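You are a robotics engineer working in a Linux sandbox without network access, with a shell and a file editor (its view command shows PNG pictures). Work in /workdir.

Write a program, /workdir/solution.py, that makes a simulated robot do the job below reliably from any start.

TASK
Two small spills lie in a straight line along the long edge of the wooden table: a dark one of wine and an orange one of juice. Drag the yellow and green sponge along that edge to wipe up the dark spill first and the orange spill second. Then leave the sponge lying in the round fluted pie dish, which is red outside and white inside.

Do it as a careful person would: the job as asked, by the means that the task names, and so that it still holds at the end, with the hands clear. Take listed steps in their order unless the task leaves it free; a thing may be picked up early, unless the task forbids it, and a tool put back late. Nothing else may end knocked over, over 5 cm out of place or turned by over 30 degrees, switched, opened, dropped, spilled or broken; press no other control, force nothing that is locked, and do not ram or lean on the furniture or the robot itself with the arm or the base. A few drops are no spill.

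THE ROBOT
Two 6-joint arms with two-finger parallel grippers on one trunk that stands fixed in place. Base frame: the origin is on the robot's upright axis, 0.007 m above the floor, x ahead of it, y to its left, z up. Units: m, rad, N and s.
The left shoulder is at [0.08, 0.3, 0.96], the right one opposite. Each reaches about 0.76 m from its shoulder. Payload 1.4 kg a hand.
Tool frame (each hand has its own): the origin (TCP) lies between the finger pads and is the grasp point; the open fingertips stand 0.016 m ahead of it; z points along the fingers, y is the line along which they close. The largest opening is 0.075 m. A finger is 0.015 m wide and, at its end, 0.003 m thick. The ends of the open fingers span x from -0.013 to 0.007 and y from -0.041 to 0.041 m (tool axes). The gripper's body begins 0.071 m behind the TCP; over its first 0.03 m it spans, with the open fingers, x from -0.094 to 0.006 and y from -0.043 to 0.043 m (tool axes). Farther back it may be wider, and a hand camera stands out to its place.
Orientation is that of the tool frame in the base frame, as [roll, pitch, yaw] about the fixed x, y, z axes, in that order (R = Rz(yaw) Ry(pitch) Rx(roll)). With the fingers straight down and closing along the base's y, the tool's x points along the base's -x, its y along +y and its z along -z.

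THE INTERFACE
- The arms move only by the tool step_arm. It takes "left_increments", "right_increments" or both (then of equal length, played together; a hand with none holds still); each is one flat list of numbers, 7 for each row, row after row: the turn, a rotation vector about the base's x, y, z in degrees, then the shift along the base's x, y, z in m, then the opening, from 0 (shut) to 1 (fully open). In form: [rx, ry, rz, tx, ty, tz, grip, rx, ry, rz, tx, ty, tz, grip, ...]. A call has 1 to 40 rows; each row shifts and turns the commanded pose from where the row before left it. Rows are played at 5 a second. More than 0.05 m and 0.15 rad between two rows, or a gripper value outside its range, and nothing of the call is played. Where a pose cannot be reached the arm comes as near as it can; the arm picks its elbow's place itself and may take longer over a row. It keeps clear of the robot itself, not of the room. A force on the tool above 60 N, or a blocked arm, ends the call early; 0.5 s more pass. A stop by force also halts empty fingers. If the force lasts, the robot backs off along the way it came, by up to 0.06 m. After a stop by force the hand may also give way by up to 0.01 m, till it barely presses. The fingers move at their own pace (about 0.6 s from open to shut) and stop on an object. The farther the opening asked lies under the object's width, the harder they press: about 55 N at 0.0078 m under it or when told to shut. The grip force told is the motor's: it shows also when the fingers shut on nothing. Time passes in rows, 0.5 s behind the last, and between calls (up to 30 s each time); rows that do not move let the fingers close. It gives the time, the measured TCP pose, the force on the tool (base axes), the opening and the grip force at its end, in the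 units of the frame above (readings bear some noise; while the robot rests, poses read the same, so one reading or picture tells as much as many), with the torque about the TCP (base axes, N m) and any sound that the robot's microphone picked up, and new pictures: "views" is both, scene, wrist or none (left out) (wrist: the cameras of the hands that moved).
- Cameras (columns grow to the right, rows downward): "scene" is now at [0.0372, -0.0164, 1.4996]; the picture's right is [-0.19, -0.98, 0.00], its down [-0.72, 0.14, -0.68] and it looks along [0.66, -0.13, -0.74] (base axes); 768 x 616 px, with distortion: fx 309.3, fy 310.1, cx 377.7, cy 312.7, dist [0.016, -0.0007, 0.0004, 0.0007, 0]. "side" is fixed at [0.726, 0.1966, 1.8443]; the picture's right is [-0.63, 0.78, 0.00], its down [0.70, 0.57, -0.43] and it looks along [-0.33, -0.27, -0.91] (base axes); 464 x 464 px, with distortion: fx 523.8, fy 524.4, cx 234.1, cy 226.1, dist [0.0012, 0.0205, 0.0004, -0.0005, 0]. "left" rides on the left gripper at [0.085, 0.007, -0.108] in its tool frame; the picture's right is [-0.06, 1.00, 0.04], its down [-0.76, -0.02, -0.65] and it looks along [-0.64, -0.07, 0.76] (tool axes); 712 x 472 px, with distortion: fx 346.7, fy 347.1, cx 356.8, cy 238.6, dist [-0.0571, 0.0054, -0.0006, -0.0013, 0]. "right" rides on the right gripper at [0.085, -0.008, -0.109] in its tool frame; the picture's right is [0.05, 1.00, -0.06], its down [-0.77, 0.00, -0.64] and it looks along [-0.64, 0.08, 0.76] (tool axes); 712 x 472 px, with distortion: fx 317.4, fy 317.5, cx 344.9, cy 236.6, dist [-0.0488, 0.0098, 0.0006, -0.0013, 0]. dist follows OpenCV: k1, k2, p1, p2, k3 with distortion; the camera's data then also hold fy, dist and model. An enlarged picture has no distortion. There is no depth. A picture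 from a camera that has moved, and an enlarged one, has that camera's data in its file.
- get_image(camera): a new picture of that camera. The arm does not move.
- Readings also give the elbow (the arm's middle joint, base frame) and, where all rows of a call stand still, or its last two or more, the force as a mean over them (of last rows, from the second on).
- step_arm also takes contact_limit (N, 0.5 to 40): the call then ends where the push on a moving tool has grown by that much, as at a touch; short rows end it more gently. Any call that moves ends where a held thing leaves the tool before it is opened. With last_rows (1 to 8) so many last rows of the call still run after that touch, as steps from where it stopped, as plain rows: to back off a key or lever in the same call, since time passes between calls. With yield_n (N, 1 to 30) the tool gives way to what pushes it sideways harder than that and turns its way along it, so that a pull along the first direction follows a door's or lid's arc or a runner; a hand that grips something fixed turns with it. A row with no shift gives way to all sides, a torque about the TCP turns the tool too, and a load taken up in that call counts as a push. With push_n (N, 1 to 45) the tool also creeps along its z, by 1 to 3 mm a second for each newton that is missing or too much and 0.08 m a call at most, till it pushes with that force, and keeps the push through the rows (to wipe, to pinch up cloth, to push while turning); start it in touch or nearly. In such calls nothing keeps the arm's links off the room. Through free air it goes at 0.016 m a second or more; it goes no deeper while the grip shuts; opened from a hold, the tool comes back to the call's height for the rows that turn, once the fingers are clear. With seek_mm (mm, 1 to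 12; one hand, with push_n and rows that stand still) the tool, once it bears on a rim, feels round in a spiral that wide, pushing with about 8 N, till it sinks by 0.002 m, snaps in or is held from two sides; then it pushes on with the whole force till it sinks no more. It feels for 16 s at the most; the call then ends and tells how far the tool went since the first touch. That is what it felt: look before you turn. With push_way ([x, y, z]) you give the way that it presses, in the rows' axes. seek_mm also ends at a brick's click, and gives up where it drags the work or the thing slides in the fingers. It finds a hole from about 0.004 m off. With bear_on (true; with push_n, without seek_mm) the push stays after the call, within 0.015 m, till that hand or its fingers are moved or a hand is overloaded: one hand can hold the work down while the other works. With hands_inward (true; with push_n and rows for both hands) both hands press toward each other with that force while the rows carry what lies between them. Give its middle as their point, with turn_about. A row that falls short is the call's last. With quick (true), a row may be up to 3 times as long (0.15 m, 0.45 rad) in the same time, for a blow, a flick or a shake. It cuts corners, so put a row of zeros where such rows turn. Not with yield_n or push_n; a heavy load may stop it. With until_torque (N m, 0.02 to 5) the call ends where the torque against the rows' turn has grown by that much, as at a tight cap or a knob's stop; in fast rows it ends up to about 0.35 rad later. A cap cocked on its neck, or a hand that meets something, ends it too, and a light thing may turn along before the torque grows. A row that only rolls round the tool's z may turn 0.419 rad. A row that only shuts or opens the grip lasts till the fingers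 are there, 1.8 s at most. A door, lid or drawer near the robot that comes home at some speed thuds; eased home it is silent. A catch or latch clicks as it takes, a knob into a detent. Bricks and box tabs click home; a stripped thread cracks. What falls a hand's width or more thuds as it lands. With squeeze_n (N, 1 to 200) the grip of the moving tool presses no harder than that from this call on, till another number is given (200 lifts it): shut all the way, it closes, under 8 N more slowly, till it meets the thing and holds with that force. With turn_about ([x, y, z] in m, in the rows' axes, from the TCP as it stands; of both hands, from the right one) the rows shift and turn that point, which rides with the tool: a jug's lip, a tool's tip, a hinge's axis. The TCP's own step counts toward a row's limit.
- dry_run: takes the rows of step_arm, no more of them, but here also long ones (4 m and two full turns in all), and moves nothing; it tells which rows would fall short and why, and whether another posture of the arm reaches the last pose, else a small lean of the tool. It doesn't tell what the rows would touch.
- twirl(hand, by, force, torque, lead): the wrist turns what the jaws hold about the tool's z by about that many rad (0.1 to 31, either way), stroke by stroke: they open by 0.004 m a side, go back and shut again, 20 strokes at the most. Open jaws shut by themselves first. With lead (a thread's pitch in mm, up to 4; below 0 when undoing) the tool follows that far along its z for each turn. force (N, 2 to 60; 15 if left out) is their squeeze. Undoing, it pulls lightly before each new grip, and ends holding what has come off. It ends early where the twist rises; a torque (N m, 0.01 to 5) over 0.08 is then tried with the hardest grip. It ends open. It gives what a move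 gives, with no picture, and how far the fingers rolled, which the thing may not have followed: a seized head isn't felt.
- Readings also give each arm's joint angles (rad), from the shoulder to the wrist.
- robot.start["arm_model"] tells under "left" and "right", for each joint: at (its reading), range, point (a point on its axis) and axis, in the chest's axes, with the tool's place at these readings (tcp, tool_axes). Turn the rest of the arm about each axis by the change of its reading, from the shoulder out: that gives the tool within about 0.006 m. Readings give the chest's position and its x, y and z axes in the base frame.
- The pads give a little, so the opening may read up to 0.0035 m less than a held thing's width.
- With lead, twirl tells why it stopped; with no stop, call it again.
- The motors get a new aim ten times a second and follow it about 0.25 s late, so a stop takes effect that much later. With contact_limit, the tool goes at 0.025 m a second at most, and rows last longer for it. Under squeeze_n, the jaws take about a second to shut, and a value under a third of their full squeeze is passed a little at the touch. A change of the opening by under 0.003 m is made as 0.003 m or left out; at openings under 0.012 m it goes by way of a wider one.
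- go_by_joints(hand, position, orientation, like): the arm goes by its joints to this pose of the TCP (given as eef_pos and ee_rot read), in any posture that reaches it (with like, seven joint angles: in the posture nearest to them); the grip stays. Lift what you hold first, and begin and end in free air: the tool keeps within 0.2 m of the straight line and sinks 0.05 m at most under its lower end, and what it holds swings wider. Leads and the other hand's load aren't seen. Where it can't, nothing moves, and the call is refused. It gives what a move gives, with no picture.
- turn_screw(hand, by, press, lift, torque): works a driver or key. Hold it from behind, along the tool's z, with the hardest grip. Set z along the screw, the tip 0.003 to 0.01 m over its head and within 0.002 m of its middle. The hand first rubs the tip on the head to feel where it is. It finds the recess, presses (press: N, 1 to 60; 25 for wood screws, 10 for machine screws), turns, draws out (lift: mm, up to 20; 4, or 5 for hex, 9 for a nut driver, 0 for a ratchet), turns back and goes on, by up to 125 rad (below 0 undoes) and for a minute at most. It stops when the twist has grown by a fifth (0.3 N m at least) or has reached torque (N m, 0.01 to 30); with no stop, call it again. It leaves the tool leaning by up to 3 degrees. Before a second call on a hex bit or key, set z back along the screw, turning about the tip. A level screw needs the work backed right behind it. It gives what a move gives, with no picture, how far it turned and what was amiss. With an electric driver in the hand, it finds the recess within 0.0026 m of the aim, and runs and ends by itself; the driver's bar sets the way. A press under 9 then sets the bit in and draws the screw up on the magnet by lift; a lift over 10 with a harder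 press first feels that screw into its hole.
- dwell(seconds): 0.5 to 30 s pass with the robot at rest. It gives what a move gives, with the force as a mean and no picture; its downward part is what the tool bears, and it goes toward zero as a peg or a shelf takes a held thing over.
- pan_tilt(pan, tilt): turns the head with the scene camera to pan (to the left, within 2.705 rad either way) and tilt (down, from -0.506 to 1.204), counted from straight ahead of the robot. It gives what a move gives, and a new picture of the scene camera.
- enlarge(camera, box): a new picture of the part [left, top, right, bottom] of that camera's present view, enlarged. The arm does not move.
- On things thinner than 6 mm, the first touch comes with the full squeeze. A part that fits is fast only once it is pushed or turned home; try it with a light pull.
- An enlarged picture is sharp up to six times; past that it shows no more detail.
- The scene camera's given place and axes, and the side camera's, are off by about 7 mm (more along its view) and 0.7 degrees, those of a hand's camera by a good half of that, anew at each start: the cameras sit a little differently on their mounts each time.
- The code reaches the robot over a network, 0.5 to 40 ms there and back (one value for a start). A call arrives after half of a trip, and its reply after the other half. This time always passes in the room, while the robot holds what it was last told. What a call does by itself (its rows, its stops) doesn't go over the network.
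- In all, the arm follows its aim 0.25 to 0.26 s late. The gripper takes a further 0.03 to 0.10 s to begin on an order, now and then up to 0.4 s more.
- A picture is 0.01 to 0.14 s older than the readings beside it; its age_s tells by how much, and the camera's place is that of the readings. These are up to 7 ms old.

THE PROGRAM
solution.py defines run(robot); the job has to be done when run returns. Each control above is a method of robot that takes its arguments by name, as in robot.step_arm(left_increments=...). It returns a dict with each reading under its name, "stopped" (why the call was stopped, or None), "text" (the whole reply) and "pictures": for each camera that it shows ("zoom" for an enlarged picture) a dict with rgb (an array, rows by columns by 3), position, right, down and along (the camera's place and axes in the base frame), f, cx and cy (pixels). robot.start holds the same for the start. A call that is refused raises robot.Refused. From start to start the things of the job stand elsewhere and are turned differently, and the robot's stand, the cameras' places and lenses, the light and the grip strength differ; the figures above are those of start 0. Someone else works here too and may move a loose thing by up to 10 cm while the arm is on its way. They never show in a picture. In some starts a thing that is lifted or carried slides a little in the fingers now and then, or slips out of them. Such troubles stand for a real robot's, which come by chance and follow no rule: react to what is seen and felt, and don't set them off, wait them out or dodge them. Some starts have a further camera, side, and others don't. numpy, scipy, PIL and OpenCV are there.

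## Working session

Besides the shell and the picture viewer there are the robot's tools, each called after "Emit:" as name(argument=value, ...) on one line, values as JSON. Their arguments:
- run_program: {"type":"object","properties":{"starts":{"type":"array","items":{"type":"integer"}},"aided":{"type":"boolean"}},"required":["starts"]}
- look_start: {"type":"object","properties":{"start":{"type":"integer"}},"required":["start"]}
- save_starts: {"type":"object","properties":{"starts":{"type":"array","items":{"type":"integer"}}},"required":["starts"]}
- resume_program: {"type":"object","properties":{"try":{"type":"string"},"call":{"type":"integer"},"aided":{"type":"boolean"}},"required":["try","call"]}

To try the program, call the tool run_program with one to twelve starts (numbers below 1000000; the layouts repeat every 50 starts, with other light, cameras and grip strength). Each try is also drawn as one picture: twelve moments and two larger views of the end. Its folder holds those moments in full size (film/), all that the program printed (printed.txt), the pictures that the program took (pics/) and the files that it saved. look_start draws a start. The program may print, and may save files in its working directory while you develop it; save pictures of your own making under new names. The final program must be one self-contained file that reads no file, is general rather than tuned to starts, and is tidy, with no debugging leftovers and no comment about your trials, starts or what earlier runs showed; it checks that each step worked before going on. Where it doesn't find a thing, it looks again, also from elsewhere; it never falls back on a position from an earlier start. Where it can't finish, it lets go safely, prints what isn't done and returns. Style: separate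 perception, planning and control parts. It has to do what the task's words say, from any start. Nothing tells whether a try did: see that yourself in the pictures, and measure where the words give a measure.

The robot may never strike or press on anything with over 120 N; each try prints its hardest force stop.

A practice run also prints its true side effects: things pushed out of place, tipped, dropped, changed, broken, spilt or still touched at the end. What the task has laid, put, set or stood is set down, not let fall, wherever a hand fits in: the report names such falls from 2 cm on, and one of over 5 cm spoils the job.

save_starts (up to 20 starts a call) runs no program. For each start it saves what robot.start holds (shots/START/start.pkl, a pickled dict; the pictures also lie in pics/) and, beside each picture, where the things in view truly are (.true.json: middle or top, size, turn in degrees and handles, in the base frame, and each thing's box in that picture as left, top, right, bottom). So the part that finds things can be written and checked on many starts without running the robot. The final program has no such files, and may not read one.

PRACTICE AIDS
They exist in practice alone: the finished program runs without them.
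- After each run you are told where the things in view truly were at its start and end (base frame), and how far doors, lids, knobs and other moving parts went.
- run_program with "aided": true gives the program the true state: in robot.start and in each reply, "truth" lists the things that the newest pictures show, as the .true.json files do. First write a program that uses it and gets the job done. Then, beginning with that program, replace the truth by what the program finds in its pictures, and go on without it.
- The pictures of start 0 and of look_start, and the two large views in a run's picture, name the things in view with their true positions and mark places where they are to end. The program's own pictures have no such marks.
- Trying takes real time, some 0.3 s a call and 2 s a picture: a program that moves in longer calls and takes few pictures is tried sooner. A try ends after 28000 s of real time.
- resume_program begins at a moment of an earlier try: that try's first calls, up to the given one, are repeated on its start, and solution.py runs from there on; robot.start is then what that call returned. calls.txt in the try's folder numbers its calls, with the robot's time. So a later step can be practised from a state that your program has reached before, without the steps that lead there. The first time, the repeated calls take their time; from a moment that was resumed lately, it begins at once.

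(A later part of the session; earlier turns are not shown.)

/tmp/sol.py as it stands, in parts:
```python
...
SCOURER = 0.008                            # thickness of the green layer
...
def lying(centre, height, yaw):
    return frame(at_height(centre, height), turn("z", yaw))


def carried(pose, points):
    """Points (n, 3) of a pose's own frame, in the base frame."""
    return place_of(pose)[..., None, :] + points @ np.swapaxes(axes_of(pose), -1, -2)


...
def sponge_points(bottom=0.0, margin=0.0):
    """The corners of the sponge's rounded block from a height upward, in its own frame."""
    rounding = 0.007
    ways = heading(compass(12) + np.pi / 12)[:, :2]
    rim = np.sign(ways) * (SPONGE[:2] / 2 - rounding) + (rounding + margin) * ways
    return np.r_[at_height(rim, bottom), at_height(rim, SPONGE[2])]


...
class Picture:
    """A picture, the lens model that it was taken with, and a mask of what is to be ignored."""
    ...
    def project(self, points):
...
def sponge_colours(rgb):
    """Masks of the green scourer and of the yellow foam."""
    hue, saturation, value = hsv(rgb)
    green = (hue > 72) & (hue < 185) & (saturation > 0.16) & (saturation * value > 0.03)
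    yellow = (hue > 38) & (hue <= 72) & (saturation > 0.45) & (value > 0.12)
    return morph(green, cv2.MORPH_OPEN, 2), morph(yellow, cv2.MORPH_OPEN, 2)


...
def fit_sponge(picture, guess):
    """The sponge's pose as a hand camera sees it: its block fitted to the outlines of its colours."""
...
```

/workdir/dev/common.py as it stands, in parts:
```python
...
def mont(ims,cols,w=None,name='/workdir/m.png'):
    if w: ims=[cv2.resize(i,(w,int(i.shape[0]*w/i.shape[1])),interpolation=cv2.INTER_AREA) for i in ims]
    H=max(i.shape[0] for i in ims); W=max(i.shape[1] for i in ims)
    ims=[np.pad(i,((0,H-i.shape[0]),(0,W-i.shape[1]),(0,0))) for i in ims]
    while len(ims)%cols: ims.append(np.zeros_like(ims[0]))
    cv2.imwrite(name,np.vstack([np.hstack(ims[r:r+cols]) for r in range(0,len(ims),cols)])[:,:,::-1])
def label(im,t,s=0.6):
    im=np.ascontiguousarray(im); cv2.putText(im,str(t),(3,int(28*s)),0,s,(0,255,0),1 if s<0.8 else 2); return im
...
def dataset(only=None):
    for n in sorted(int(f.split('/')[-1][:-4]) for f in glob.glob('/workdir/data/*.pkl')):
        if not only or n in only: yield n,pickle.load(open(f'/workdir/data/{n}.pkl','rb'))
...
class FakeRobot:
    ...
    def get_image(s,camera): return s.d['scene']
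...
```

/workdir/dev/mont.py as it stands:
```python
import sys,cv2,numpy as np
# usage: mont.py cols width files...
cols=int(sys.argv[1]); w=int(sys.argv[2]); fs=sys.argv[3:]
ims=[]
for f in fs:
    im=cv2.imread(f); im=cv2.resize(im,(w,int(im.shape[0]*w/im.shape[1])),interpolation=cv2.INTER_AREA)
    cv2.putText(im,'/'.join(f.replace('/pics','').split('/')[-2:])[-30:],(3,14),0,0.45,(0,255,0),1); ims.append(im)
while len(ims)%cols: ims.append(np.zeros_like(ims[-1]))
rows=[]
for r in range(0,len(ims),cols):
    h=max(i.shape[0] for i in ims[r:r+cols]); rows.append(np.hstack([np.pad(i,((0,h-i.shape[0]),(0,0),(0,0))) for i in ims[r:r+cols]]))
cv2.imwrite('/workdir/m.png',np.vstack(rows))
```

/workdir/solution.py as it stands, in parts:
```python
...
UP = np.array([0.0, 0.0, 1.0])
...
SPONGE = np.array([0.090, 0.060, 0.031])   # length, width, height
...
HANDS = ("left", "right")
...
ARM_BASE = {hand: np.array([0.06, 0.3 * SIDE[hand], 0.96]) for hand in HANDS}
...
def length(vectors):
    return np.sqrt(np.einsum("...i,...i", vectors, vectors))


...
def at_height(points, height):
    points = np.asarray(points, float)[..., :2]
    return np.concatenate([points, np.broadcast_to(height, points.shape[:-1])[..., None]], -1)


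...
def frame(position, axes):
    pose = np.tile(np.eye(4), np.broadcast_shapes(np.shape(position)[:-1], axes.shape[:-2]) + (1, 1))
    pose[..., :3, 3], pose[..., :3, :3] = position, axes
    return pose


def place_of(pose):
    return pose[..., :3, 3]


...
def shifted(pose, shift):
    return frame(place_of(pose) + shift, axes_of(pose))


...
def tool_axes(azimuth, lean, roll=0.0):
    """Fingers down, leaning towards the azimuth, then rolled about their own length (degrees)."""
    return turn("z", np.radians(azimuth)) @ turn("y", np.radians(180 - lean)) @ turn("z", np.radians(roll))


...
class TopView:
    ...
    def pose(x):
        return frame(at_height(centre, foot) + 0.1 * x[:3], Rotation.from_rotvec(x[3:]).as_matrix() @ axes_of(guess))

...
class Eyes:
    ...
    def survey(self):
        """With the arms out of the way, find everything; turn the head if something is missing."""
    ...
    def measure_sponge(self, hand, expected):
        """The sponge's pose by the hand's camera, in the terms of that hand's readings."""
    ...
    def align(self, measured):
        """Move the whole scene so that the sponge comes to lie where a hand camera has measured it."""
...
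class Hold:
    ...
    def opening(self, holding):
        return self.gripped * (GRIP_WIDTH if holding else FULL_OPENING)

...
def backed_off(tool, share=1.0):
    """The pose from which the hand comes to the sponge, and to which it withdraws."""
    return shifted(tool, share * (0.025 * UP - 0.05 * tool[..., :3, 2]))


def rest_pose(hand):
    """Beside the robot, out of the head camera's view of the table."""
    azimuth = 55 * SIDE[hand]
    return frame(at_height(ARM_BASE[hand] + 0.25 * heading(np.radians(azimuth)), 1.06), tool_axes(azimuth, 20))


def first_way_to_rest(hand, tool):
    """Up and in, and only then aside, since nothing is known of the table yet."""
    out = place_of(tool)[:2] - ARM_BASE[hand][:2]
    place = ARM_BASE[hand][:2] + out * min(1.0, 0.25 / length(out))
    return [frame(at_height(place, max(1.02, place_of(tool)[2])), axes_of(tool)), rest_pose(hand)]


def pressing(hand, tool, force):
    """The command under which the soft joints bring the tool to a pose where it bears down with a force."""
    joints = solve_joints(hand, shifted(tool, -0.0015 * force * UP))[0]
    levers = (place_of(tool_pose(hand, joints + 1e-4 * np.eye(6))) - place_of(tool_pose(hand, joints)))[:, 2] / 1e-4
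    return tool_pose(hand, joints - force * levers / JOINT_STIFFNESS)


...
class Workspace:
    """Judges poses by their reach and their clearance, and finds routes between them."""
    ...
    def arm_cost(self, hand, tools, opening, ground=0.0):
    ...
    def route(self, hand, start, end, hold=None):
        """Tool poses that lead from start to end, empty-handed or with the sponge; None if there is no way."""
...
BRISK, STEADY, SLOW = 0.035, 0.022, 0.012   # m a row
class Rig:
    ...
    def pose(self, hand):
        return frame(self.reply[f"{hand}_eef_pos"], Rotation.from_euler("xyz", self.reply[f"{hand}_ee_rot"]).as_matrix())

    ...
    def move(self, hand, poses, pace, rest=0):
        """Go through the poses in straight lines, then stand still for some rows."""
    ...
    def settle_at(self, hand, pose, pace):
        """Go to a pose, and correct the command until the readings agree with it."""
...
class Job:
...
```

```bash
cd /workdir && cat > dev/exp0.py <<'E'

np.set_printoptions(linewidth=200, suppress=True, precision=3)
def tsp(r):
    for s in r.get('truth', []):
        if s['name']=='sponge':
            c=np.array(s['corners']);e=[c[1]-c[0]+c[2]-c[3],c[2]-c[1]+c[3]-c[0]];L=[np.linalg.norm(x[:2]) for x in e];k=int(np.argmax(L))
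            return np.array(s['centre']), np.degrees(np.arctan2(e[k][1],e[k][0]))%180, s['top_z']
    return np.zeros(3),0,0
E
cat > dev/exp1.py <<'E'
def run(robot):
    job=Job(robot); rig=job.rig; eyes=job.eyes; sc=job.scene
    for hand in HANDS: rig.move(hand, first_way_to_rest(hand, rig.pose(hand)), BRISK)
    eyes.survey()
    hand='right'; out=at_height(place_of(sc.sponge)-ARM_BASE[hand],0); D=length(out); out/=D; az=np.degrees(np.arctan2(out[1],out[0]))
    OFF=0.012; F=2.5
    def tool_for(sponge,lean,roll):
        ax=tool_axes(az,lean,roll)
        return frame(place_of(sponge)+SPONGE[2]*UP+OFF*out-0.016*ax[:,2],ax)
    W=Workspace(sc)
    opts=[(W.arm_cost(hand,np.array([tool_for(sc.sponge,l,r),backed_off(tool_for(sc.sponge,l,r))]),0).max()+0.02*l,l,r) for l in range(40,72,3) for r in (-88,88)]
    c,lean,roll=min(opts); print('D',D,'lean',lean,roll,c)
    rig.move(hand,W.route(hand,rest_pose(hand),backed_off(tool_for(sc.sponge,lean,roll))),BRISK,rest=2)
    m=eyes.measure_sponge(hand,sc.sponge); eyes.align(m); print('measured',place_of(m))
    tool=tool_for(m,lean,roll); rig.opening[hand]=0
    rig.settle_at(hand,shifted(tool,0.015*UP),SLOW)
    def log(tag):
        r=robot.get_image(camera=hand); c,y,top=tsp(r); p=rig.pose(hand); tip=place_of(p)+0.016*p[:3,2]
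        print(tag,'tip',tip,'true',c,round(y),top,'tip-centre along',round(1000*(tip-c)@out,1),'across',round(1000*(tip-c)@np.cross(UP,out),1),'F',rig.reply[hand+'_force'],'lean',np.degrees(np.arccos(-p[2,2])).round(1))
    log('above')
    rig.move(hand,[pressing(hand,tool,F)],SLOW,rest=1); log('press')
    for k in range(1,8):
        rig.move(hand,[pressing(hand,shifted(tool,-0.015*k*out),F)],0.008,rest=1); log(f'd{k}')
E
cat src/*.py dev/exp0.py dev/exp1.py > solution.py
```

```text
(no output)
```

Emit:
run_program(starts=[11,14,17,28], aided=true)

```text
start 11: the program ran to its end; ended at 26 s after 27 calls; force stops 0; side effects: sponge is still touched; sponge was laid on the spill, not wiped over it; picture: runs/014_start11/film.png
truly, at the start (base frame, m): sponge middle [0.735, -0.146, 0.922]; pie dish middle [0.675, 0.07, 0.929], turned -3.0 degrees; wine glass middle [0.581, 0.341, 0.958], turned 128.0 degrees; wine glass middle [0.681, -0.334, 0.958], turned 84.0 degrees
truly, at the end (base frame, m): sponge middle [0.645, -0.162, 0.923]; pie dish middle [0.675, 0.07, 0.929], turned -3.0 degrees; wine glass middle [0.681, -0.334, 0.958], turned 84.0 degrees; wine glass middle [0.581, 0.341, 0.958], turned 128.0 degrees
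D 0.688528411963356 lean 52 88 2.013877363913388
measured [ 0.731 -0.141  0.917]
above tip [ 0.743 -0.137  0.964] true [ 0.735 -0.146  0.922] 11 0.938 tip-centre along 9.4 across 6.6 F [3.2, 0.5, 0.9] lean 52.4
press tip [ 0.743 -0.139  0.945] true [ 0.736 -0.146  0.922] 11 0.94 tip-centre along 8.6 across 5.0 F [7.6, 0.6, 4.9] lean 52.4
d1 tip [ 0.734 -0.141  0.946] true [ 0.733 -0.146  0.922] 11 0.94 tip-centre along 2.0 across 4.5 F [9.2, 1.5, 3.1] lean 53.5
d2 tip [ 0.719 -0.144  0.945] true [ 0.719 -0.148  0.923] 10 0.941 tip-centre along 1.3 across 3.6 F [8.9, 1.2, 2.6] lean 53.6
d3 tip [ 0.704 -0.147  0.945] true [ 0.703 -0.151  0.923] 10 0.94 tip-centre along 2.0 across 3.3 F [7.7, 1.5, 2.6] lean 53.5
d4 tip [ 0.69  -0.15   0.945] true [ 0.69  -0.153  0.923] 11 0.94 tip-centre along 1.2 across 3.3 F [6.1, 0.8, 3.2] lean 53.6
d5 tip [ 0.675 -0.153  0.946] true [ 0.674 -0.155  0.923] 10 0.94 tip-centre along 1.2 across 2.0 F [6.0, 1.0, 1.8] lean 53.2
d6 tip [ 0.661 -0.156  0.945] true [ 0.66  -0.158  0.923] 10 0.94 tip-centre along 1.2 across 1.3 F [1.3, 0.5, 1.9] lean 53.2
d7 tip [ 0.646 -0.16   0.945] true [ 0.645 -0.162  0.923] 10 0.94 tip-centre along 1.3 across 1.5 F [6.9, 0.9, 3.0] lean 52.9

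start 14: the program ran to its end; ended at 25 s after 25 calls; force stops 0; side effects: sponge is still touched; sponge was laid on the spill, not wiped over it; picture: runs/014_start14/film.png
truly, at the start (base frame, m): sponge middle [0.585, -0.057, 0.908]; pie dish middle [0.665, 0.153, 0.916], turned 106.0 degrees; wine glass middle [0.441, 0.394, 0.944], turned 71.0 degrees; wine glass middle [0.594, -0.204, 0.944], turned 66.0 degrees
truly, at the end (base frame, m): sponge middle [0.499, -0.103, 0.909]; pie dish middle [0.665, 0.153, 0.916], turned 106.0 degrees; wine glass middle [0.594, -0.204, 0.944], turned 66.0 degrees; wine glass middle [0.441, 0.394, 0.944], turned 71.0 degrees
D 0.5710005546938062 lean 70 -88 4.172809056649523
measured [ 0.582 -0.066  0.892]
above tip [ 0.593 -0.061  0.94 ] true [ 0.585 -0.057  0.908] 138 0.923 tip-centre along 5.2 across -7.4 F [-3.5, -1.2, 1.3] lean 70.1
press tip [ 0.589 -0.063  0.918] true [ 0.585 -0.057  0.908] 138 0.923 tip-centre along 1.4 across -6.9 F [-1.0, 0.3, 4.4] lean 68.9
d1 tip [ 0.58  -0.067  0.918] true [ 0.578 -0.061  0.909] 140 0.928 tip-centre along -0.8 across -6.7 F [3.5, 2.8, 0.4] lean 70.2
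d2 tip [ 0.568 -0.074  0.918] true [ 0.566 -0.068  0.909] 140 0.929 tip-centre along -1.2 across -6.1 F [4.3, 2.0, -0.3] lean 70.0
d3 tip [ 0.554 -0.08   0.918] true [ 0.554 -0.075  0.91 ] 140 0.93 tip-centre along -1.8 across -4.3 F [5.2, 1.5, 0.6] lean 70.0
d4 tip [ 0.54  -0.087  0.918] true [ 0.539 -0.082  0.909] 140 0.929 tip-centre along -1.3 across -4.9 F [4.8, 1.5, 0.4] lean 69.9
d5 tip [ 0.527 -0.094  0.918] true [ 0.526 -0.089  0.909] 141 0.929 tip-centre along -1.7 across -4.9 F [4.1, 1.4, 0.2] lean 69.9
d6 tip [ 0.513 -0.101  0.918] true [ 0.512 -0.097  0.909] 141 0.928 tip-centre along -1.2 across -4.0 F [4.0, 1.0, -0.1] lean 69.8
d7 tip [ 0.5   -0.108  0.918] true [ 0.499 -0.103  0.909] 140 0.928 tip-centre along -1.5 across -4.4 F [4.0, 1.0, -0.4] lean 69.5

start 17: the program crashed; ended at 13 s after 7 calls; force stops 0; side effects: sponge was laid on the spill, not wiped over it; picture: runs/014_start17/film.png
truly, at the start (base frame, m): sponge middle [0.748, -0.079, 0.911]; pie dish middle [0.666, 0.19, 0.917], turned 164.0 degrees; wine glass middle [0.535, 0.352, 0.948], turned 64.0 degrees; wine glass middle [0.675, -0.191, 0.948], turned 75.0 degrees
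truly, at the end (base frame, m): sponge middle [0.748, -0.079, 0.911]; pie dish middle [0.666, 0.19, 0.917], turned 164.0 degrees; wine glass middle [0.675, -0.191, 0.948], turned 75.0 degrees; wine glass middle [0.535, 0.352, 0.948], turned 64.0 degrees
D 0.7237986618789333 lean 55 -88 1010.1026419536394
measured [ 0.79  -0.073  0.893]
Traceback (most recent call last):
  File "solution.py", line 1276, in run
    rig.settle_at(hand,shifted(tool,0.015*UP),SLOW)
    ~~~~~~~~~~~~~^^^^^^^^^^^^^^^^^^^^^^^^^^^^^^^^^^
  File "solution.py", line 1097, in settle_at
    self.move(hand, [pose], pace, rest=1)
    ~~~~~~~~~^^^^^^^^^^^^^^^^^^^^^^^^^^^^
  File "solution.py", line 1088, in move
    raise Setback(f"the {hand} arm stopped: {self.reply['stopped'] or 'out of reach'}")
<run_path>.Setback: the right arm stopped: out of reach

start 28: the program ran to its end; ended at 26 s after 27 calls; force stops 0; side effects: sponge tipped; sponge was laid on the spill, not wiped over it; picture: runs/014_start28/film.png
truly, at the start (base frame, m): sponge middle [0.697, -0.155, 0.914]; pie dish middle [0.652, 0.102, 0.922], turned 8.0 degrees; wine glass middle [0.555, 0.315, 0.95], turned 33.0 degrees; wine glass middle [0.647, -0.286, 0.95], turned 75.0 degrees
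truly, at the end (base frame, m): sponge middle [0.661, -0.188, 0.93]; pie dish middle [0.652, 0.102, 0.922], turned 8.0 degrees; wine glass middle [0.647, -0.286, 0.95], turned 75.0 degrees; wine glass middle [0.555, 0.315, 0.95], turned 33.0 degrees
D 0.6483461285395153 lean 40 -88 5.32776694519278
measured [ 0.687 -0.184  0.889]
above tip [ 0.699 -0.181  0.931] true [ 0.697 -0.155  0.914] 173 0.929 tip-centre along -4.1 across -25.7 F [-6.7, -1.5, -1.4] lean 40.1
press tip [ 0.7   -0.179  0.919] true [ 0.698 -0.155  0.914] 173 0.931 tip-centre along -3.5 across -23.3 F [-1.0, -0.3, 2.6] lean 40.5
d1 tip [ 0.692 -0.181  0.92 ] true [ 0.695 -0.156  0.915] 173 0.937 tip-centre along -8.4 across -24.1 F [7.9, 0.9, 3.8] lean 41.9
d2 tip [ 0.679 -0.183  0.92 ] true [ 0.686 -0.159  0.919] 169 0.948 tip-centre along -11.8 across -22.3 F [5.3, 1.4, 2.2] lean 42.1
d3 tip [ 0.664 -0.189  0.92 ] true [ 0.675 -0.165  0.927] 161 0.968 tip-centre along -15.6 across -21.3 F [6.3, 1.1, 3.0] lean 41.7
d4 tip [ 0.645 -0.197  0.914] true [ 0.662 -0.185  0.935] 125 0.973 tip-centre along -19.6 across -8.3 F [4.5, 0.1, 2.4] lean 39.9
d5 tip [ 0.621 -0.201  0.895] true [ 0.661 -0.188  0.93 ] 114 0.962 tip-centre along -42.4 across -3.7 F [6.7, 1.7, 1.0] lean 36.6
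d6 tip [ 0.606 -0.204  0.895] true [ 0.661 -0.188  0.93 ] 114 0.962 tip-centre along -56.8 across -3.2 F [5.3, 1.3, 1.3] lean 36.5
d7 tip [ 0.591 -0.207  0.895] true [ 0.661 -0.188  0.93 ] 114 0.962 tip-centre along -72.7 across -2.6 F [4.7, 0.3, 0.3] lean 36.5
```

```bash
cd /workdir && ls runs/014_start28/pics runs/014_start17/pics; python dev/mont.py 2 712 runs/014_start17/pics/*right.png $(ls runs/014_start28/pics/*right.png | head -6)
```

```text
runs/014_start17/pics:
000_left.json
000_left.png
000_right.json
000_right.png
000_scene.json
000_scene.png
000_side.json
000_side.png
004_scene.json
004_scene.png
005_zoom.json
005_zoom.png
008_right.json
008_right.png

runs/014_start28/pics:
000_left.json
000_left.png
000_right.json
000_right.png
000_scene.json
000_scene.png
000_side.json
000_side.png
004_scene.json
004_scene.png
005_zoom.json
005_zoom.png
008_right.json
008_right.png
013_right.json
013_right.png
016_right.json
016_right.png
018_right.json
018_right.png
020_right.json
020_right.png
022_right.json
022_right.png
024_right.json
024_right.png
027_right.json
027_right.png
029_right.json
029_right.png
031_right.json
031_right.png
```

View /workdir/m.png

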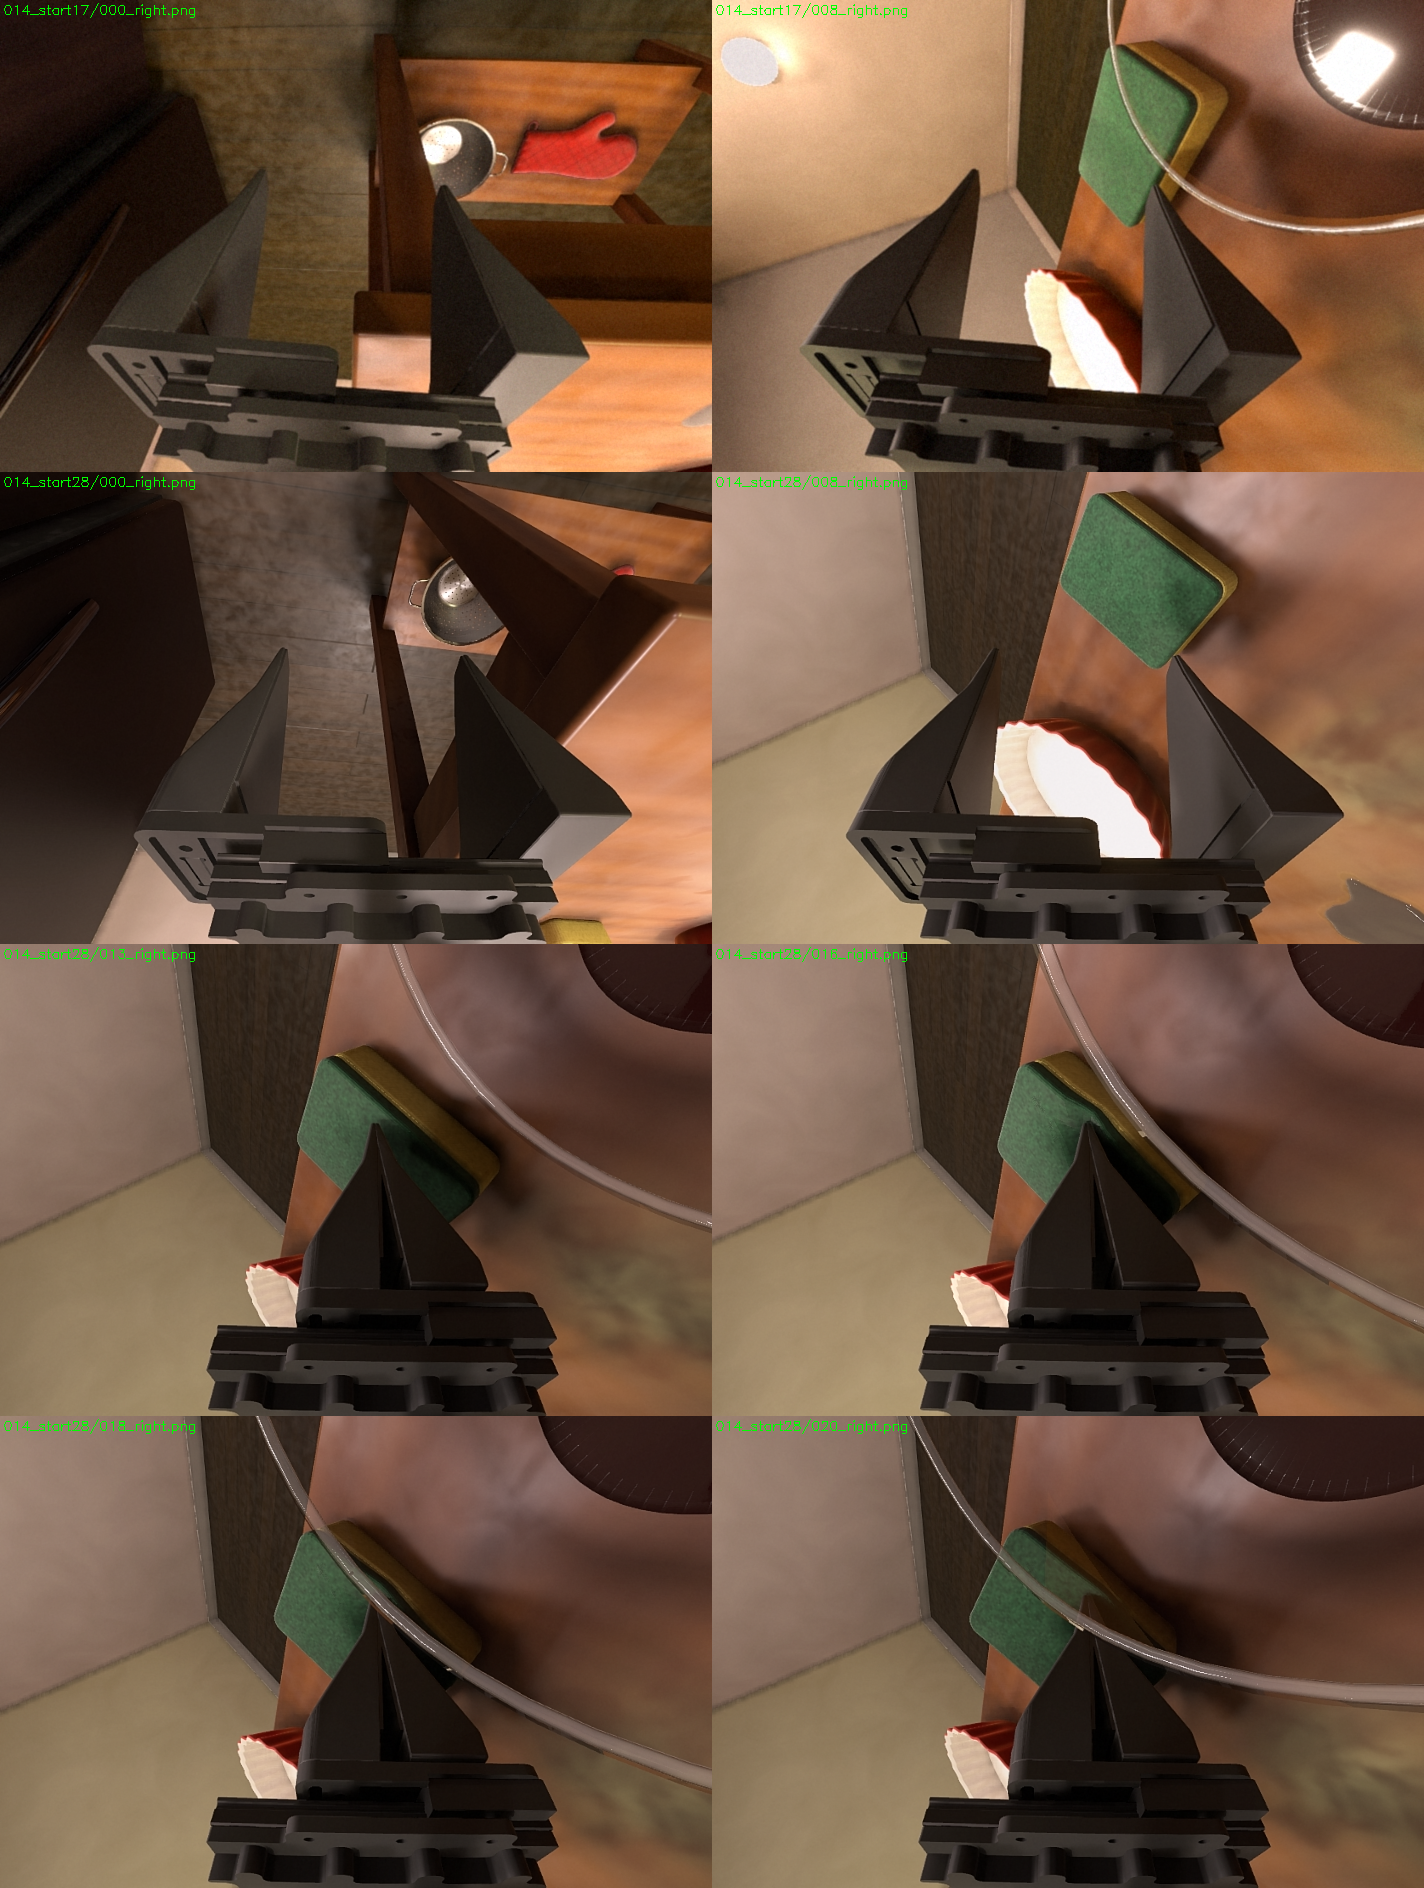

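```bash
cd /workdir && cat runs/014_start28/pics/008_right.json; echo; cat runs/014_start28/calls.txt | head -12 | cut -c1-200; cat >> dev/common.py <<'E'
def loadpic(path):
    d=json.load(open(path+'.json')); d['rgb']=cv2.imread(path+'.png')[:,:,::-1].copy(); return d
E
cat > /tmp/a.py <<'E'
import sys; sys.path.insert(0,'/workdir/dev')
from common import *
p=Picture(loadpic('/workdir/runs/014_start28/pics/008_right'))
T=lying([0.697,-0.155],0.898,np.radians(173))
seen=fit_sponge(p,T); im=p.rgb.copy()
def draw(pose,col):
    for b in (0,SPONGE[2]-SCOURER):
        cv2.polylines(im,[cv2.convexHull(p.project(carried(pose,sponge_points(b))).round().astype(np.int32))],True,col,1)
draw(T,(0,0,255)); draw(seen,(255,0,0)); print(seen)
g,y=sponge_colours(p.rgb); m=np.dstack([y*255,g*255,0*g]).astype(np.uint8)
mont([cv2.resize(i[:240,280:600],None,fx=2,fy=2) for i in (im,m)],2)
E
python /tmp/a.py
```

```text
{"position": [0.6164, -0.2524, 1.0983], "right": [-0.7389, -0.1757, -0.6505], "down": [-0.5923, 0.6295, 0.5029], "along": [0.3211, 0.7569, -0.5692], "f": 319.1, "cx": 346.5, "cy": 243.3, "fy": 319.4, "dist": [-0.0447, 0.0159, -0.0002, 0.0009, 0], "model": "radial", "age_s": 0.048}
1 3.0 s step_arm
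2 6.2 s step_arm
3 6.2 s get_image
4 6.6 s enlarge
5 12.0 s step_arm
6 12.0 s get_image
7 14.0 s step_arm
8 14.9 s step_arm
9 15.8 s step_arm
10 16.8 s step_arm
11 16.8 s get_image
12 18.1 s step_arm
[[-0.98  -0.178 -0.086  0.696]
 [ 0.193 -0.955 -0.225 -0.155]
 [-0.042 -0.237  0.971  0.89 ]
 [ 0.     0.     0.     1.   ]]
```

View /workdir/m.png

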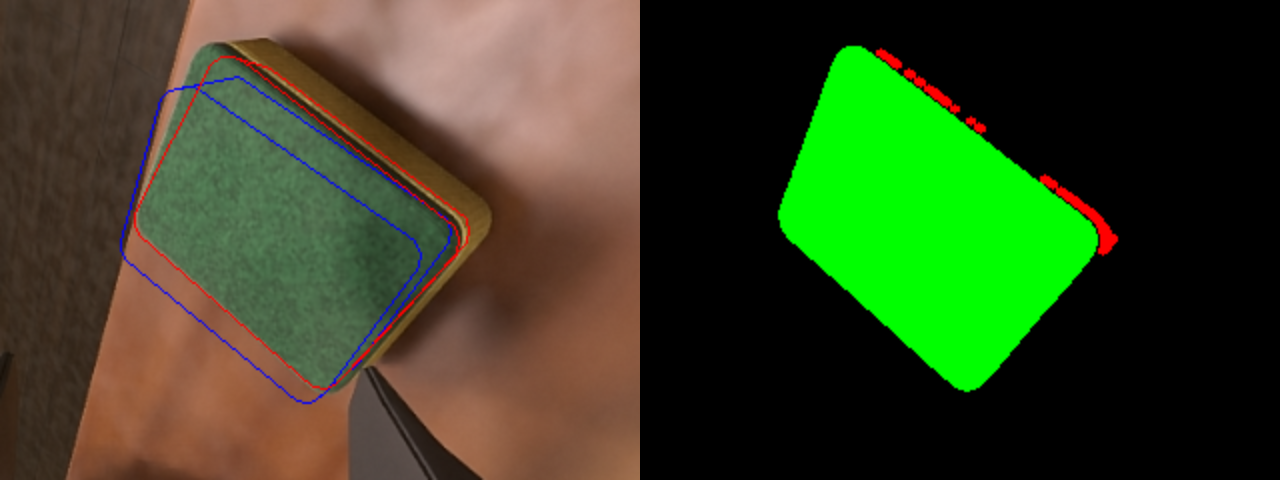

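```bash
cd /workdir && grep -v "scene h\|spill vis" runs/013_start5/log.txt | cut -c1-200 | head -70
```

```text
    t=2.2 left at [0.201 0.503 1.06 ] err [-2. -1.  0.] rot [-0.3  0.7  0.3] F [-0.3, -3.1, -1.9] w 0.0749 0.0
    t=4.5 right at [ 0.204 -0.504  1.06 ] err [ 1.  0. -0.] rot [0.  0.1 0.8] F [2.3, -2.4, 3.9] w 0.0749 0.0
  pic0 get_image scene truth [0.597, -0.134, 0.926] 161 top 0.941
  pic1 enlarge scene truth [0.597, -0.134, 0.926] 161 top 0.941
take Rgrip42/0 ['(0.618,-0.142,0.900,160)'] via ['(0.203,-0.505,1.060,125)', '(0.203,-0.505,1.060,125)', '(0.587,-0.131,0.987,160)']
    t=11.8 right at [ 0.588 -0.13   0.992] err [1. 1. 4.] rot [ 0.6 -0.4 -0.3] F [-7.7, -4.0, -3.7] w 0.0749 0.1
  pic2 get_image right truth [0.597, -0.134, 0.926] 161 top 0.941
  measured (0.602,-0.136,0.915,160) expected (0.618,-0.142,0.900,160)
  pic3 enlarge scene truth [0.597, -0.134, 0.926] 161 top 0.941
    t=13.2 right at [ 0.589 -0.13   0.971] err [1. 0. 2.] rot [ 0.1 -0.   0.4] F [5.8, 1.5, 3.0] w 0.0749 0.1
    t=14.5 right at [ 0.602 -0.134  0.948] err [0. 2. 8.] rot [ 0.  -0.7 -0. ] F [-0.8, -0.3, 1.2] w 0.0749 0.0
    t=15.4 right at [ 0.602 -0.136  0.937] err [-0.  2.  3.] rot [-0.2 -0.2 -0.1] F [-10.2, -3.8, -2.0] w 0.0749 0.0
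    t=16.4 right at [ 0.602 -0.136  0.94 ] err [0. 1. 3.] rot [-0.2 -0.4 -0.1] F [-6.4, -2.3, -1.5] w 0.0749 0.1
    t=17.9 right at [ 0.604 -0.136  0.943] err [2. 2. 6.] rot [ 0.1 -0.9 -0.1] F [2.5, 2.5, 2.4] w 0.0362 6.7
Setback: the right arm stopped: stopped in row 3 (right hand): the held thing left the tool; the commanded pose is now the measured one.
    t=20.8 right at [ 0.604 -0.136  0.941] err [5. 1. 8.] rot [-0.  -1.3 -0.1] F [7.8, 4.0, 5.6] w 0.0362 8.1
    t=22.3 right at [ 0.6   -0.137  0.937] err [ 1. -1.  4.] rot [-0.3 -0.8 -0.1] F [-3.5, -1.7, -0.8] w 0.0749 0.0
    t=24.2 right at [ 0.571 -0.125  0.987] err [  2.  -0. -13.] rot [-0.3  1.3  0.3] F [3.5, 1.9, -0.5] w 0.0749 0.1
    t=28.1 right at [ 0.203 -0.503  1.058] err [-1.  2. -2.] rot [-0.4 -0.2 -0.4] F [-0.9, 4.0, -4.8] w 0.0749 0.0
  pic4 enlarge scene truth [0.594, -0.137, 0.926] 163 top 0.941
take Rgrip42/0 ['(0.598,-0.139,0.915,165)'] via ['(0.203,-0.505,1.060,125)', '(0.203,-0.505,1.060,125)', '(0.566,-0.130,1.003,165)']
    t=34.4 right at [ 0.566 -0.129  1.007] err [-1.  1.  4.] rot [ 1.  -0.5 -0.2] F [-3.2, -2.1, -1.0] w 0.0749 0.0
  pic5 get_image right truth [0.594, -0.137, 0.926] 163 top 0.941
  measured (0.598,-0.140,0.917,163) expected (0.598,-0.139,0.915,165)
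  pic6 enlarge scene truth [0.594, -0.137, 0.926] 163 top 0.941
    t=36.2 right at [ 0.582 -0.133  0.978] err [-2.  2.  8.] rot [ 0.4 -0.5  0.6] F [-0.3, -0.3, 1.7] w 0.0749 0.1
    t=37.1 right at [ 0.584 -0.134  0.972] err [-1.  3.  9.] rot [ 0.4 -0.8  0.4] F [-0.8, 0.0, 1.3] w 0.0749 0.1
    t=38.5 right at [ 0.597 -0.138  0.949] err [-2.  1.  7.] rot [ 0.1 -0.6  0. ] F [-2.7, -0.7, 0.2] w 0.0749 0.0
    t=39.4 right at [ 0.599 -0.139  0.945] err [0. 2. 9.] rot [ 0.3 -0.9 -0.1] F [0.1, 1.3, 1.0] w 0.0749 0.1
    t=40.3 right at [ 0.599 -0.14   0.941] err [1. 2. 7.] rot [ 0.3 -0.7 -0. ] F [0.6, 0.3, 1.6] w 0.0749 0.0
Setback: the right arm stopped: stopped in row 2 (right hand): the held thing left the tool; the commanded pose is now the measured one.
    t=43.4 right at [ 0.568 -0.13   0.992] err [ -0.  -0. -12.] rot [-0.3  1.4  0.3] F [-1.7, -1.9, -2.7] w 0.0352 6.7
    t=47.3 right at [ 0.203 -0.501  1.06 ] err [-1.  4. -0.] rot [-0.5  0.1 -0.2] F [0.3, 1.4, -1.7] w 0.0749 0.0
  pic7 enlarge scene truth [0.557, -0.144, 0.926] 163 top 0.941
take Rgrip42/0 ['(0.561,-0.148,0.917,164)'] via ['(0.203,-0.505,1.060,125)', '(0.203,-0.505,1.060,125)', '(0.529,-0.138,1.004,164)']
    t=53.6 right at [ 0.528 -0.137  1.006] err [-1.  2.  2.] rot [ 0.5 -0.  -0.4] F [-4.8, -2.6, -3.8] w 0.0749 0.0
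  pic8 get_image right truth [0.557, -0.144, 0.926] 163 top 0.941
  measured (0.561,-0.147,0.916,163) expected (0.561,-0.148,0.917,164)
  pic9 enlarge scene truth [0.557, -0.144, 0.926] 163 top 0.941
    t=55.4 right at [ 0.546 -0.141  0.976] err [-1.  1.  7.] rot [ 0.3 -0.8  0.1] F [0.4, 0.3, 0.9] w 0.0749 0.0
    t=56.3 right at [ 0.548 -0.142  0.971] err [-0.  1.  8.] rot [ 0.3 -0.8 -0.1] F [0.2, 0.9, 2.2] w 0.0749 0.0
    t=57.7 right at [ 0.562 -0.146  0.949] err [0. 1. 8.] rot [ 0.2 -1.  -0.3] F [0.8, 1.6, 3.0] w 0.0749 0.2
    t=58.6 right at [ 0.562 -0.147  0.943] err [1. 1. 9.] rot [ 0.2 -1.  -0.3] F [-0.1, 0.2, 1.4] w 0.0749 0.1
Setback: the right arm stopped: stopped in row 2 (right hand): the held thing left the tool; the commanded pose is now the measured one.
    t=62.2 right at [ 0.53  -0.136  0.997] err [ -1.   0. -11.] rot [-0.4  1.5  0.5] F [-1.8, -0.8, -3.1] w 0.0358 6.1
    t=65.8 right at [ 0.203 -0.504  1.058] err [ 0.  0. -2.] rot [ 0.   0.1 -0.1] F [-1.9, 4.4, -5.8] w 0.0749 0.0
  pic10 enlarge scene truth [0.524, -0.143, 0.926] 164 top 0.941
take Rgrip42/0 ['(0.529,-0.145,0.916,164)'] via ['(0.203,-0.505,1.060,125)', '(0.203,-0.505,1.060,125)', '(0.497,-0.136,1.003,164)']
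    t=71.9 right at [ 0.492 -0.137  1.002] err [-5. -0. -1.] rot [ 0.4  0.5 -0.1] F [-5.0, -3.8, -2.0] w 0.0749 0.1
  pic11 get_image right truth [0.524, -0.143, 0.926] 164 top 0.941
  measured (0.529,-0.145,0.916,163) expected (0.529,-0.145,0.916,164)
  pic12 enlarge scene truth [0.524, -0.143, 0.926] 164 top 0.941
    t=73.7 right at [ 0.514 -0.139  0.973] err [-1.  1.  5.] rot [ 0.5 -0.5  0.1] F [0.7, 1.5, 0.8] w 0.0749 0.0
    t=74.6 right at [ 0.514 -0.141  0.969] err [-1.  0.  4.] rot [ 0.4 -0.5 -0.1] F [0.3, 0.9, 1.0] w 0.0749 0.0
    t=75.9 right at [ 0.528 -0.145  0.945] err [-1. -1.  4.] rot [ 0.2 -0.7 -0.2] F [-3.2, -1.1, 2.3] w 0.0749 0.0
    t=76.9 right at [ 0.528 -0.145  0.941] err [-2. -1.  3.] rot [ 0.2 -0.5 -0. ] F [-1.8, 0.6, 1.5] w 0.0749 0.1
Setback: the right arm stopped: stopped in row 3 (right hand): the held thing left the tool; the commanded pose is now the measured one.
    t=80.5 right at [ 0.497 -0.135  0.994] err [ -0.  -0. -11.] rot [-0.4  1.3  0.4] F [0.2, -0.4, -3.0] w 0.0358 6.8
    t=84.0 right at [ 0.202 -0.505  1.058] err [-2. -1. -2.] rot [-0.1  0.2 -0.3] F [-2.0, 4.3, -4.6] w 0.0749 0.1
  pic13 enlarge scene truth [0.489, -0.154, 0.926] 164 top 0.941
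take Rgrip35/0 ['(0.493,-0.155,0.916,165)'] via ['(0.203,-0.505,1.060,125)', '(0.203,-0.505,1.060,125)', '(0.466,-0.148,1.007,165)']
    t=89.9 right at [ 0.464 -0.147  1.004] err [-2.  0. -2.] rot [ 0.2  0.5 -0.1] F [-3.6, -2.6, -2.2] w 0.0749 0.1
  pic14 get_image right truth [0.489, -0.154, 0.926] 164 top 0.941
  measured (0.493,-0.155,0.915,163) expected (0.493,-0.155,0.916,165)
  pic15 enlarge scene truth [0.489, -0.154, 0.926] 164 top 0.941
    t=91.7 right at [ 0.48  -0.15   0.975] err [-0.  1.  5.] rot [ 0.2 -0.5  0.3] F [0.1, 1.2, 1.2] w 0.0749 0.0
    t=92.7 right at [ 0.481 -0.15   0.97 ] err [-0.  3.  4.] rot [ 0.1 -0.3  0.2] F [-0.4, 1.2, 1.9] w 0.0749 0.2
    t=94.0 right at [ 0.493 -0.155  0.945] err [-0.  0.  4.] rot [-0.  -0.7 -0.1] F [-1.4, -0.6, 0.5] w 0.0749 0.1
    t=94.9 right at [ 0.494 -0.155  0.942] err [1. 1. 5.] rot [ 0.  -0.7 -0.2] F [-1.2, 0.5, 1.7] w 0.0749 0.1
Setback: the right arm stopped: stopped in row 3 (right hand): the held thing left the tool; the commanded pose is now the measured one.
```

```bash
cd /workdir && (OMP_NUM_THREADS=1 python dev/p1.py 6 12 24 30 31 57 > /tmp/o1 & OMP_NUM_THREADS=1 python dev/p1.py 56 74 80 81 58 17 > /tmp/o2; wait; cat /tmp/o1 /tmp/o2); cat > /tmp/a.py <<'E'
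import sys; sys.path.insert(0,'/workdir/dev')
from common import *
mont([label(d['table']['pictures']['zoom']['rgb'].copy(),n,1) for n,d in dataset([6,12,24,30,31,18])],3,w=520)
E
python /tmp/a.py
```

```text
6 g2 | Rpress az60 l62 r88 0.7 wipe(y75 -0.08) 1.6 letgo | Lpress az150 l40 r68 0.3 aside(0.429,0.069,0.905,-167) 0.0 | Rgrip42/20 0.0 wipe(y105 -0.08) 1.1 place off0.02 tilt0 0.1 [1.8s]
12 g2 | Rpress az150 l53 r68 0.0 wipe(y150 -0.08) 1.4 letgo | Rpress az0 l53 r-88 0.2 aside(0.421,0.119,0.905,31) 0.0 | Rgrip42/20 0.0 wipe(y90 -0.04) 0.4 place off0.02 tilt0 0.0 [1.6s]
24 g3 | Rpress az30 l53 r68 0.0 wipe(y75 -0.08) 0.3 letgo | Lpress az150 l40 r88 0.2 aside(0.507,0.013,0.892,-163) 0.0 | Rgrip42/20 0.0 wipe(y105 -0.08) 1.4 place off0.00 tilt0 0.9 [1.6s]
30 g2 | Lpress az120 l53 r68 0.0 wipe(y120 -0.08) 0.2 letgo | Lpress az0 l62 r-68 0.3 aside(0.568,0.092,0.894,-25) 0.2 | Lpress az30 l68 r-88 0.5 wipe(y15 -0.04) 1.2 letgo | Lpress az30 l62 r-88 0.4 aside(0.461,0.117,0.894,-40) 0.2 | Lgrip42/0 0.0 place off0.03 tilt0 0.0 [1.6s]
31 g2 | Lgrip25/0 0.1 aside(0.407,0.167,0.899,-38) 0.0 | Lgrip42/20 0.0 wipe(y90 -0.08) 0.3 aside(0.619,0.157,0.899,-38) 0.0 | Lpress az0 l62 r-68 0.0 wipe(y45 -0.16) 0.7 letgo | Lpress az0 l40 r88 0.2 aside(0.615,0.192,0.899,-8) 0.0 | Lgrip42/0 0.0 place off0.03 tilt0 0.0 [1.7s]
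57 g2 | Rpress az0 l53 r-88 0.0 aside(0.575,-0.159,0.909,17) 0.0 | Rgrip42/0 0.0 wipe(y105 -0.16) 0.1 aside(0.533,0.015,0.909,2) 0.1 | Lgrip42/20 0.0 wipe(y60 -0.16) 0.1 place off0.03 tilt12 1.0 [1.1s]
17 g2 | Rpress az60 l68 r88 2.8 aside(0.558,-0.071,0.895,-27) 0.0 | Lgrip42/20 0.2 wipe(y45 -0.16) 0.1 wipe(y30 -0.16) 0.0 place off0.02 tilt0 0.0 [1.5s]
56 g2 | Rpress az60 l62 r88 0.7 wipe(y75 -0.08) 0.9 letgo | Rpress az60 l53 r-88 0.2 aside(0.393,0.082,0.905,13) 0.1 | Rgrip42/20 0.0 wipe(y105 -0.08) 1.2 place off0.02 tilt0 0.0 [1.7s]
58 g2 | Rpress az60 l40 r-68 0.0 aside(0.536,-0.228,0.897,-36) 0.0 | Rgrip42/0 0.0 wipe(y105 -0.16) 0.1 aside(0.556,-0.019,0.897,-6) 0.1 | Lgrip35/20 0.4 wipe(y60 -0.08) 0.2 place off0.05 tilt24 3.5 [1.1s]
74 g2 | Rpress az30 l53 r68 0.0 wipe(y75 -0.08) 0.4 letgo | Lpress az150 l40 r88 0.2 aside(0.506,0.013,0.892,-163) 0.0 | Rgrip42/20 0.0 wipe(y105 -0.08) 1.3 place off0.00 tilt0 0.1 [1.7s]
80 g2 | Lpress az120 l53 r68 0.0 wipe(y120 -0.08) 0.2 letgo | Lpress az0 l68 r68 0.3 wipe(y15 -0.04) 3.5 letgo | Lpress az60 l53 r-68 0.8 aside(0.448,0.119,0.894,-55) 0.0 | Lgrip42/0 0.0 place off0.03 tilt0 0.0 [1.5s]
81 g2 | Lgrip25/0 0.0 aside(0.412,0.193,0.899,-39) 0.0 | Lgrip42/20 0.0 wipe(y90 -0.08) 0.9 aside(0.593,0.143,0.899,-39) 0.0 | Lpress az0 l62 r-68 0.0 wipe(y45 -0.16) 0.7 letgo | Lpress az0 l40 r88 0.2 aside(0.624,0.181,0.899,-24) 0.0 | Lgrip42/0 0.1 place off0.03 tilt0 0.1 [1.5s]
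```

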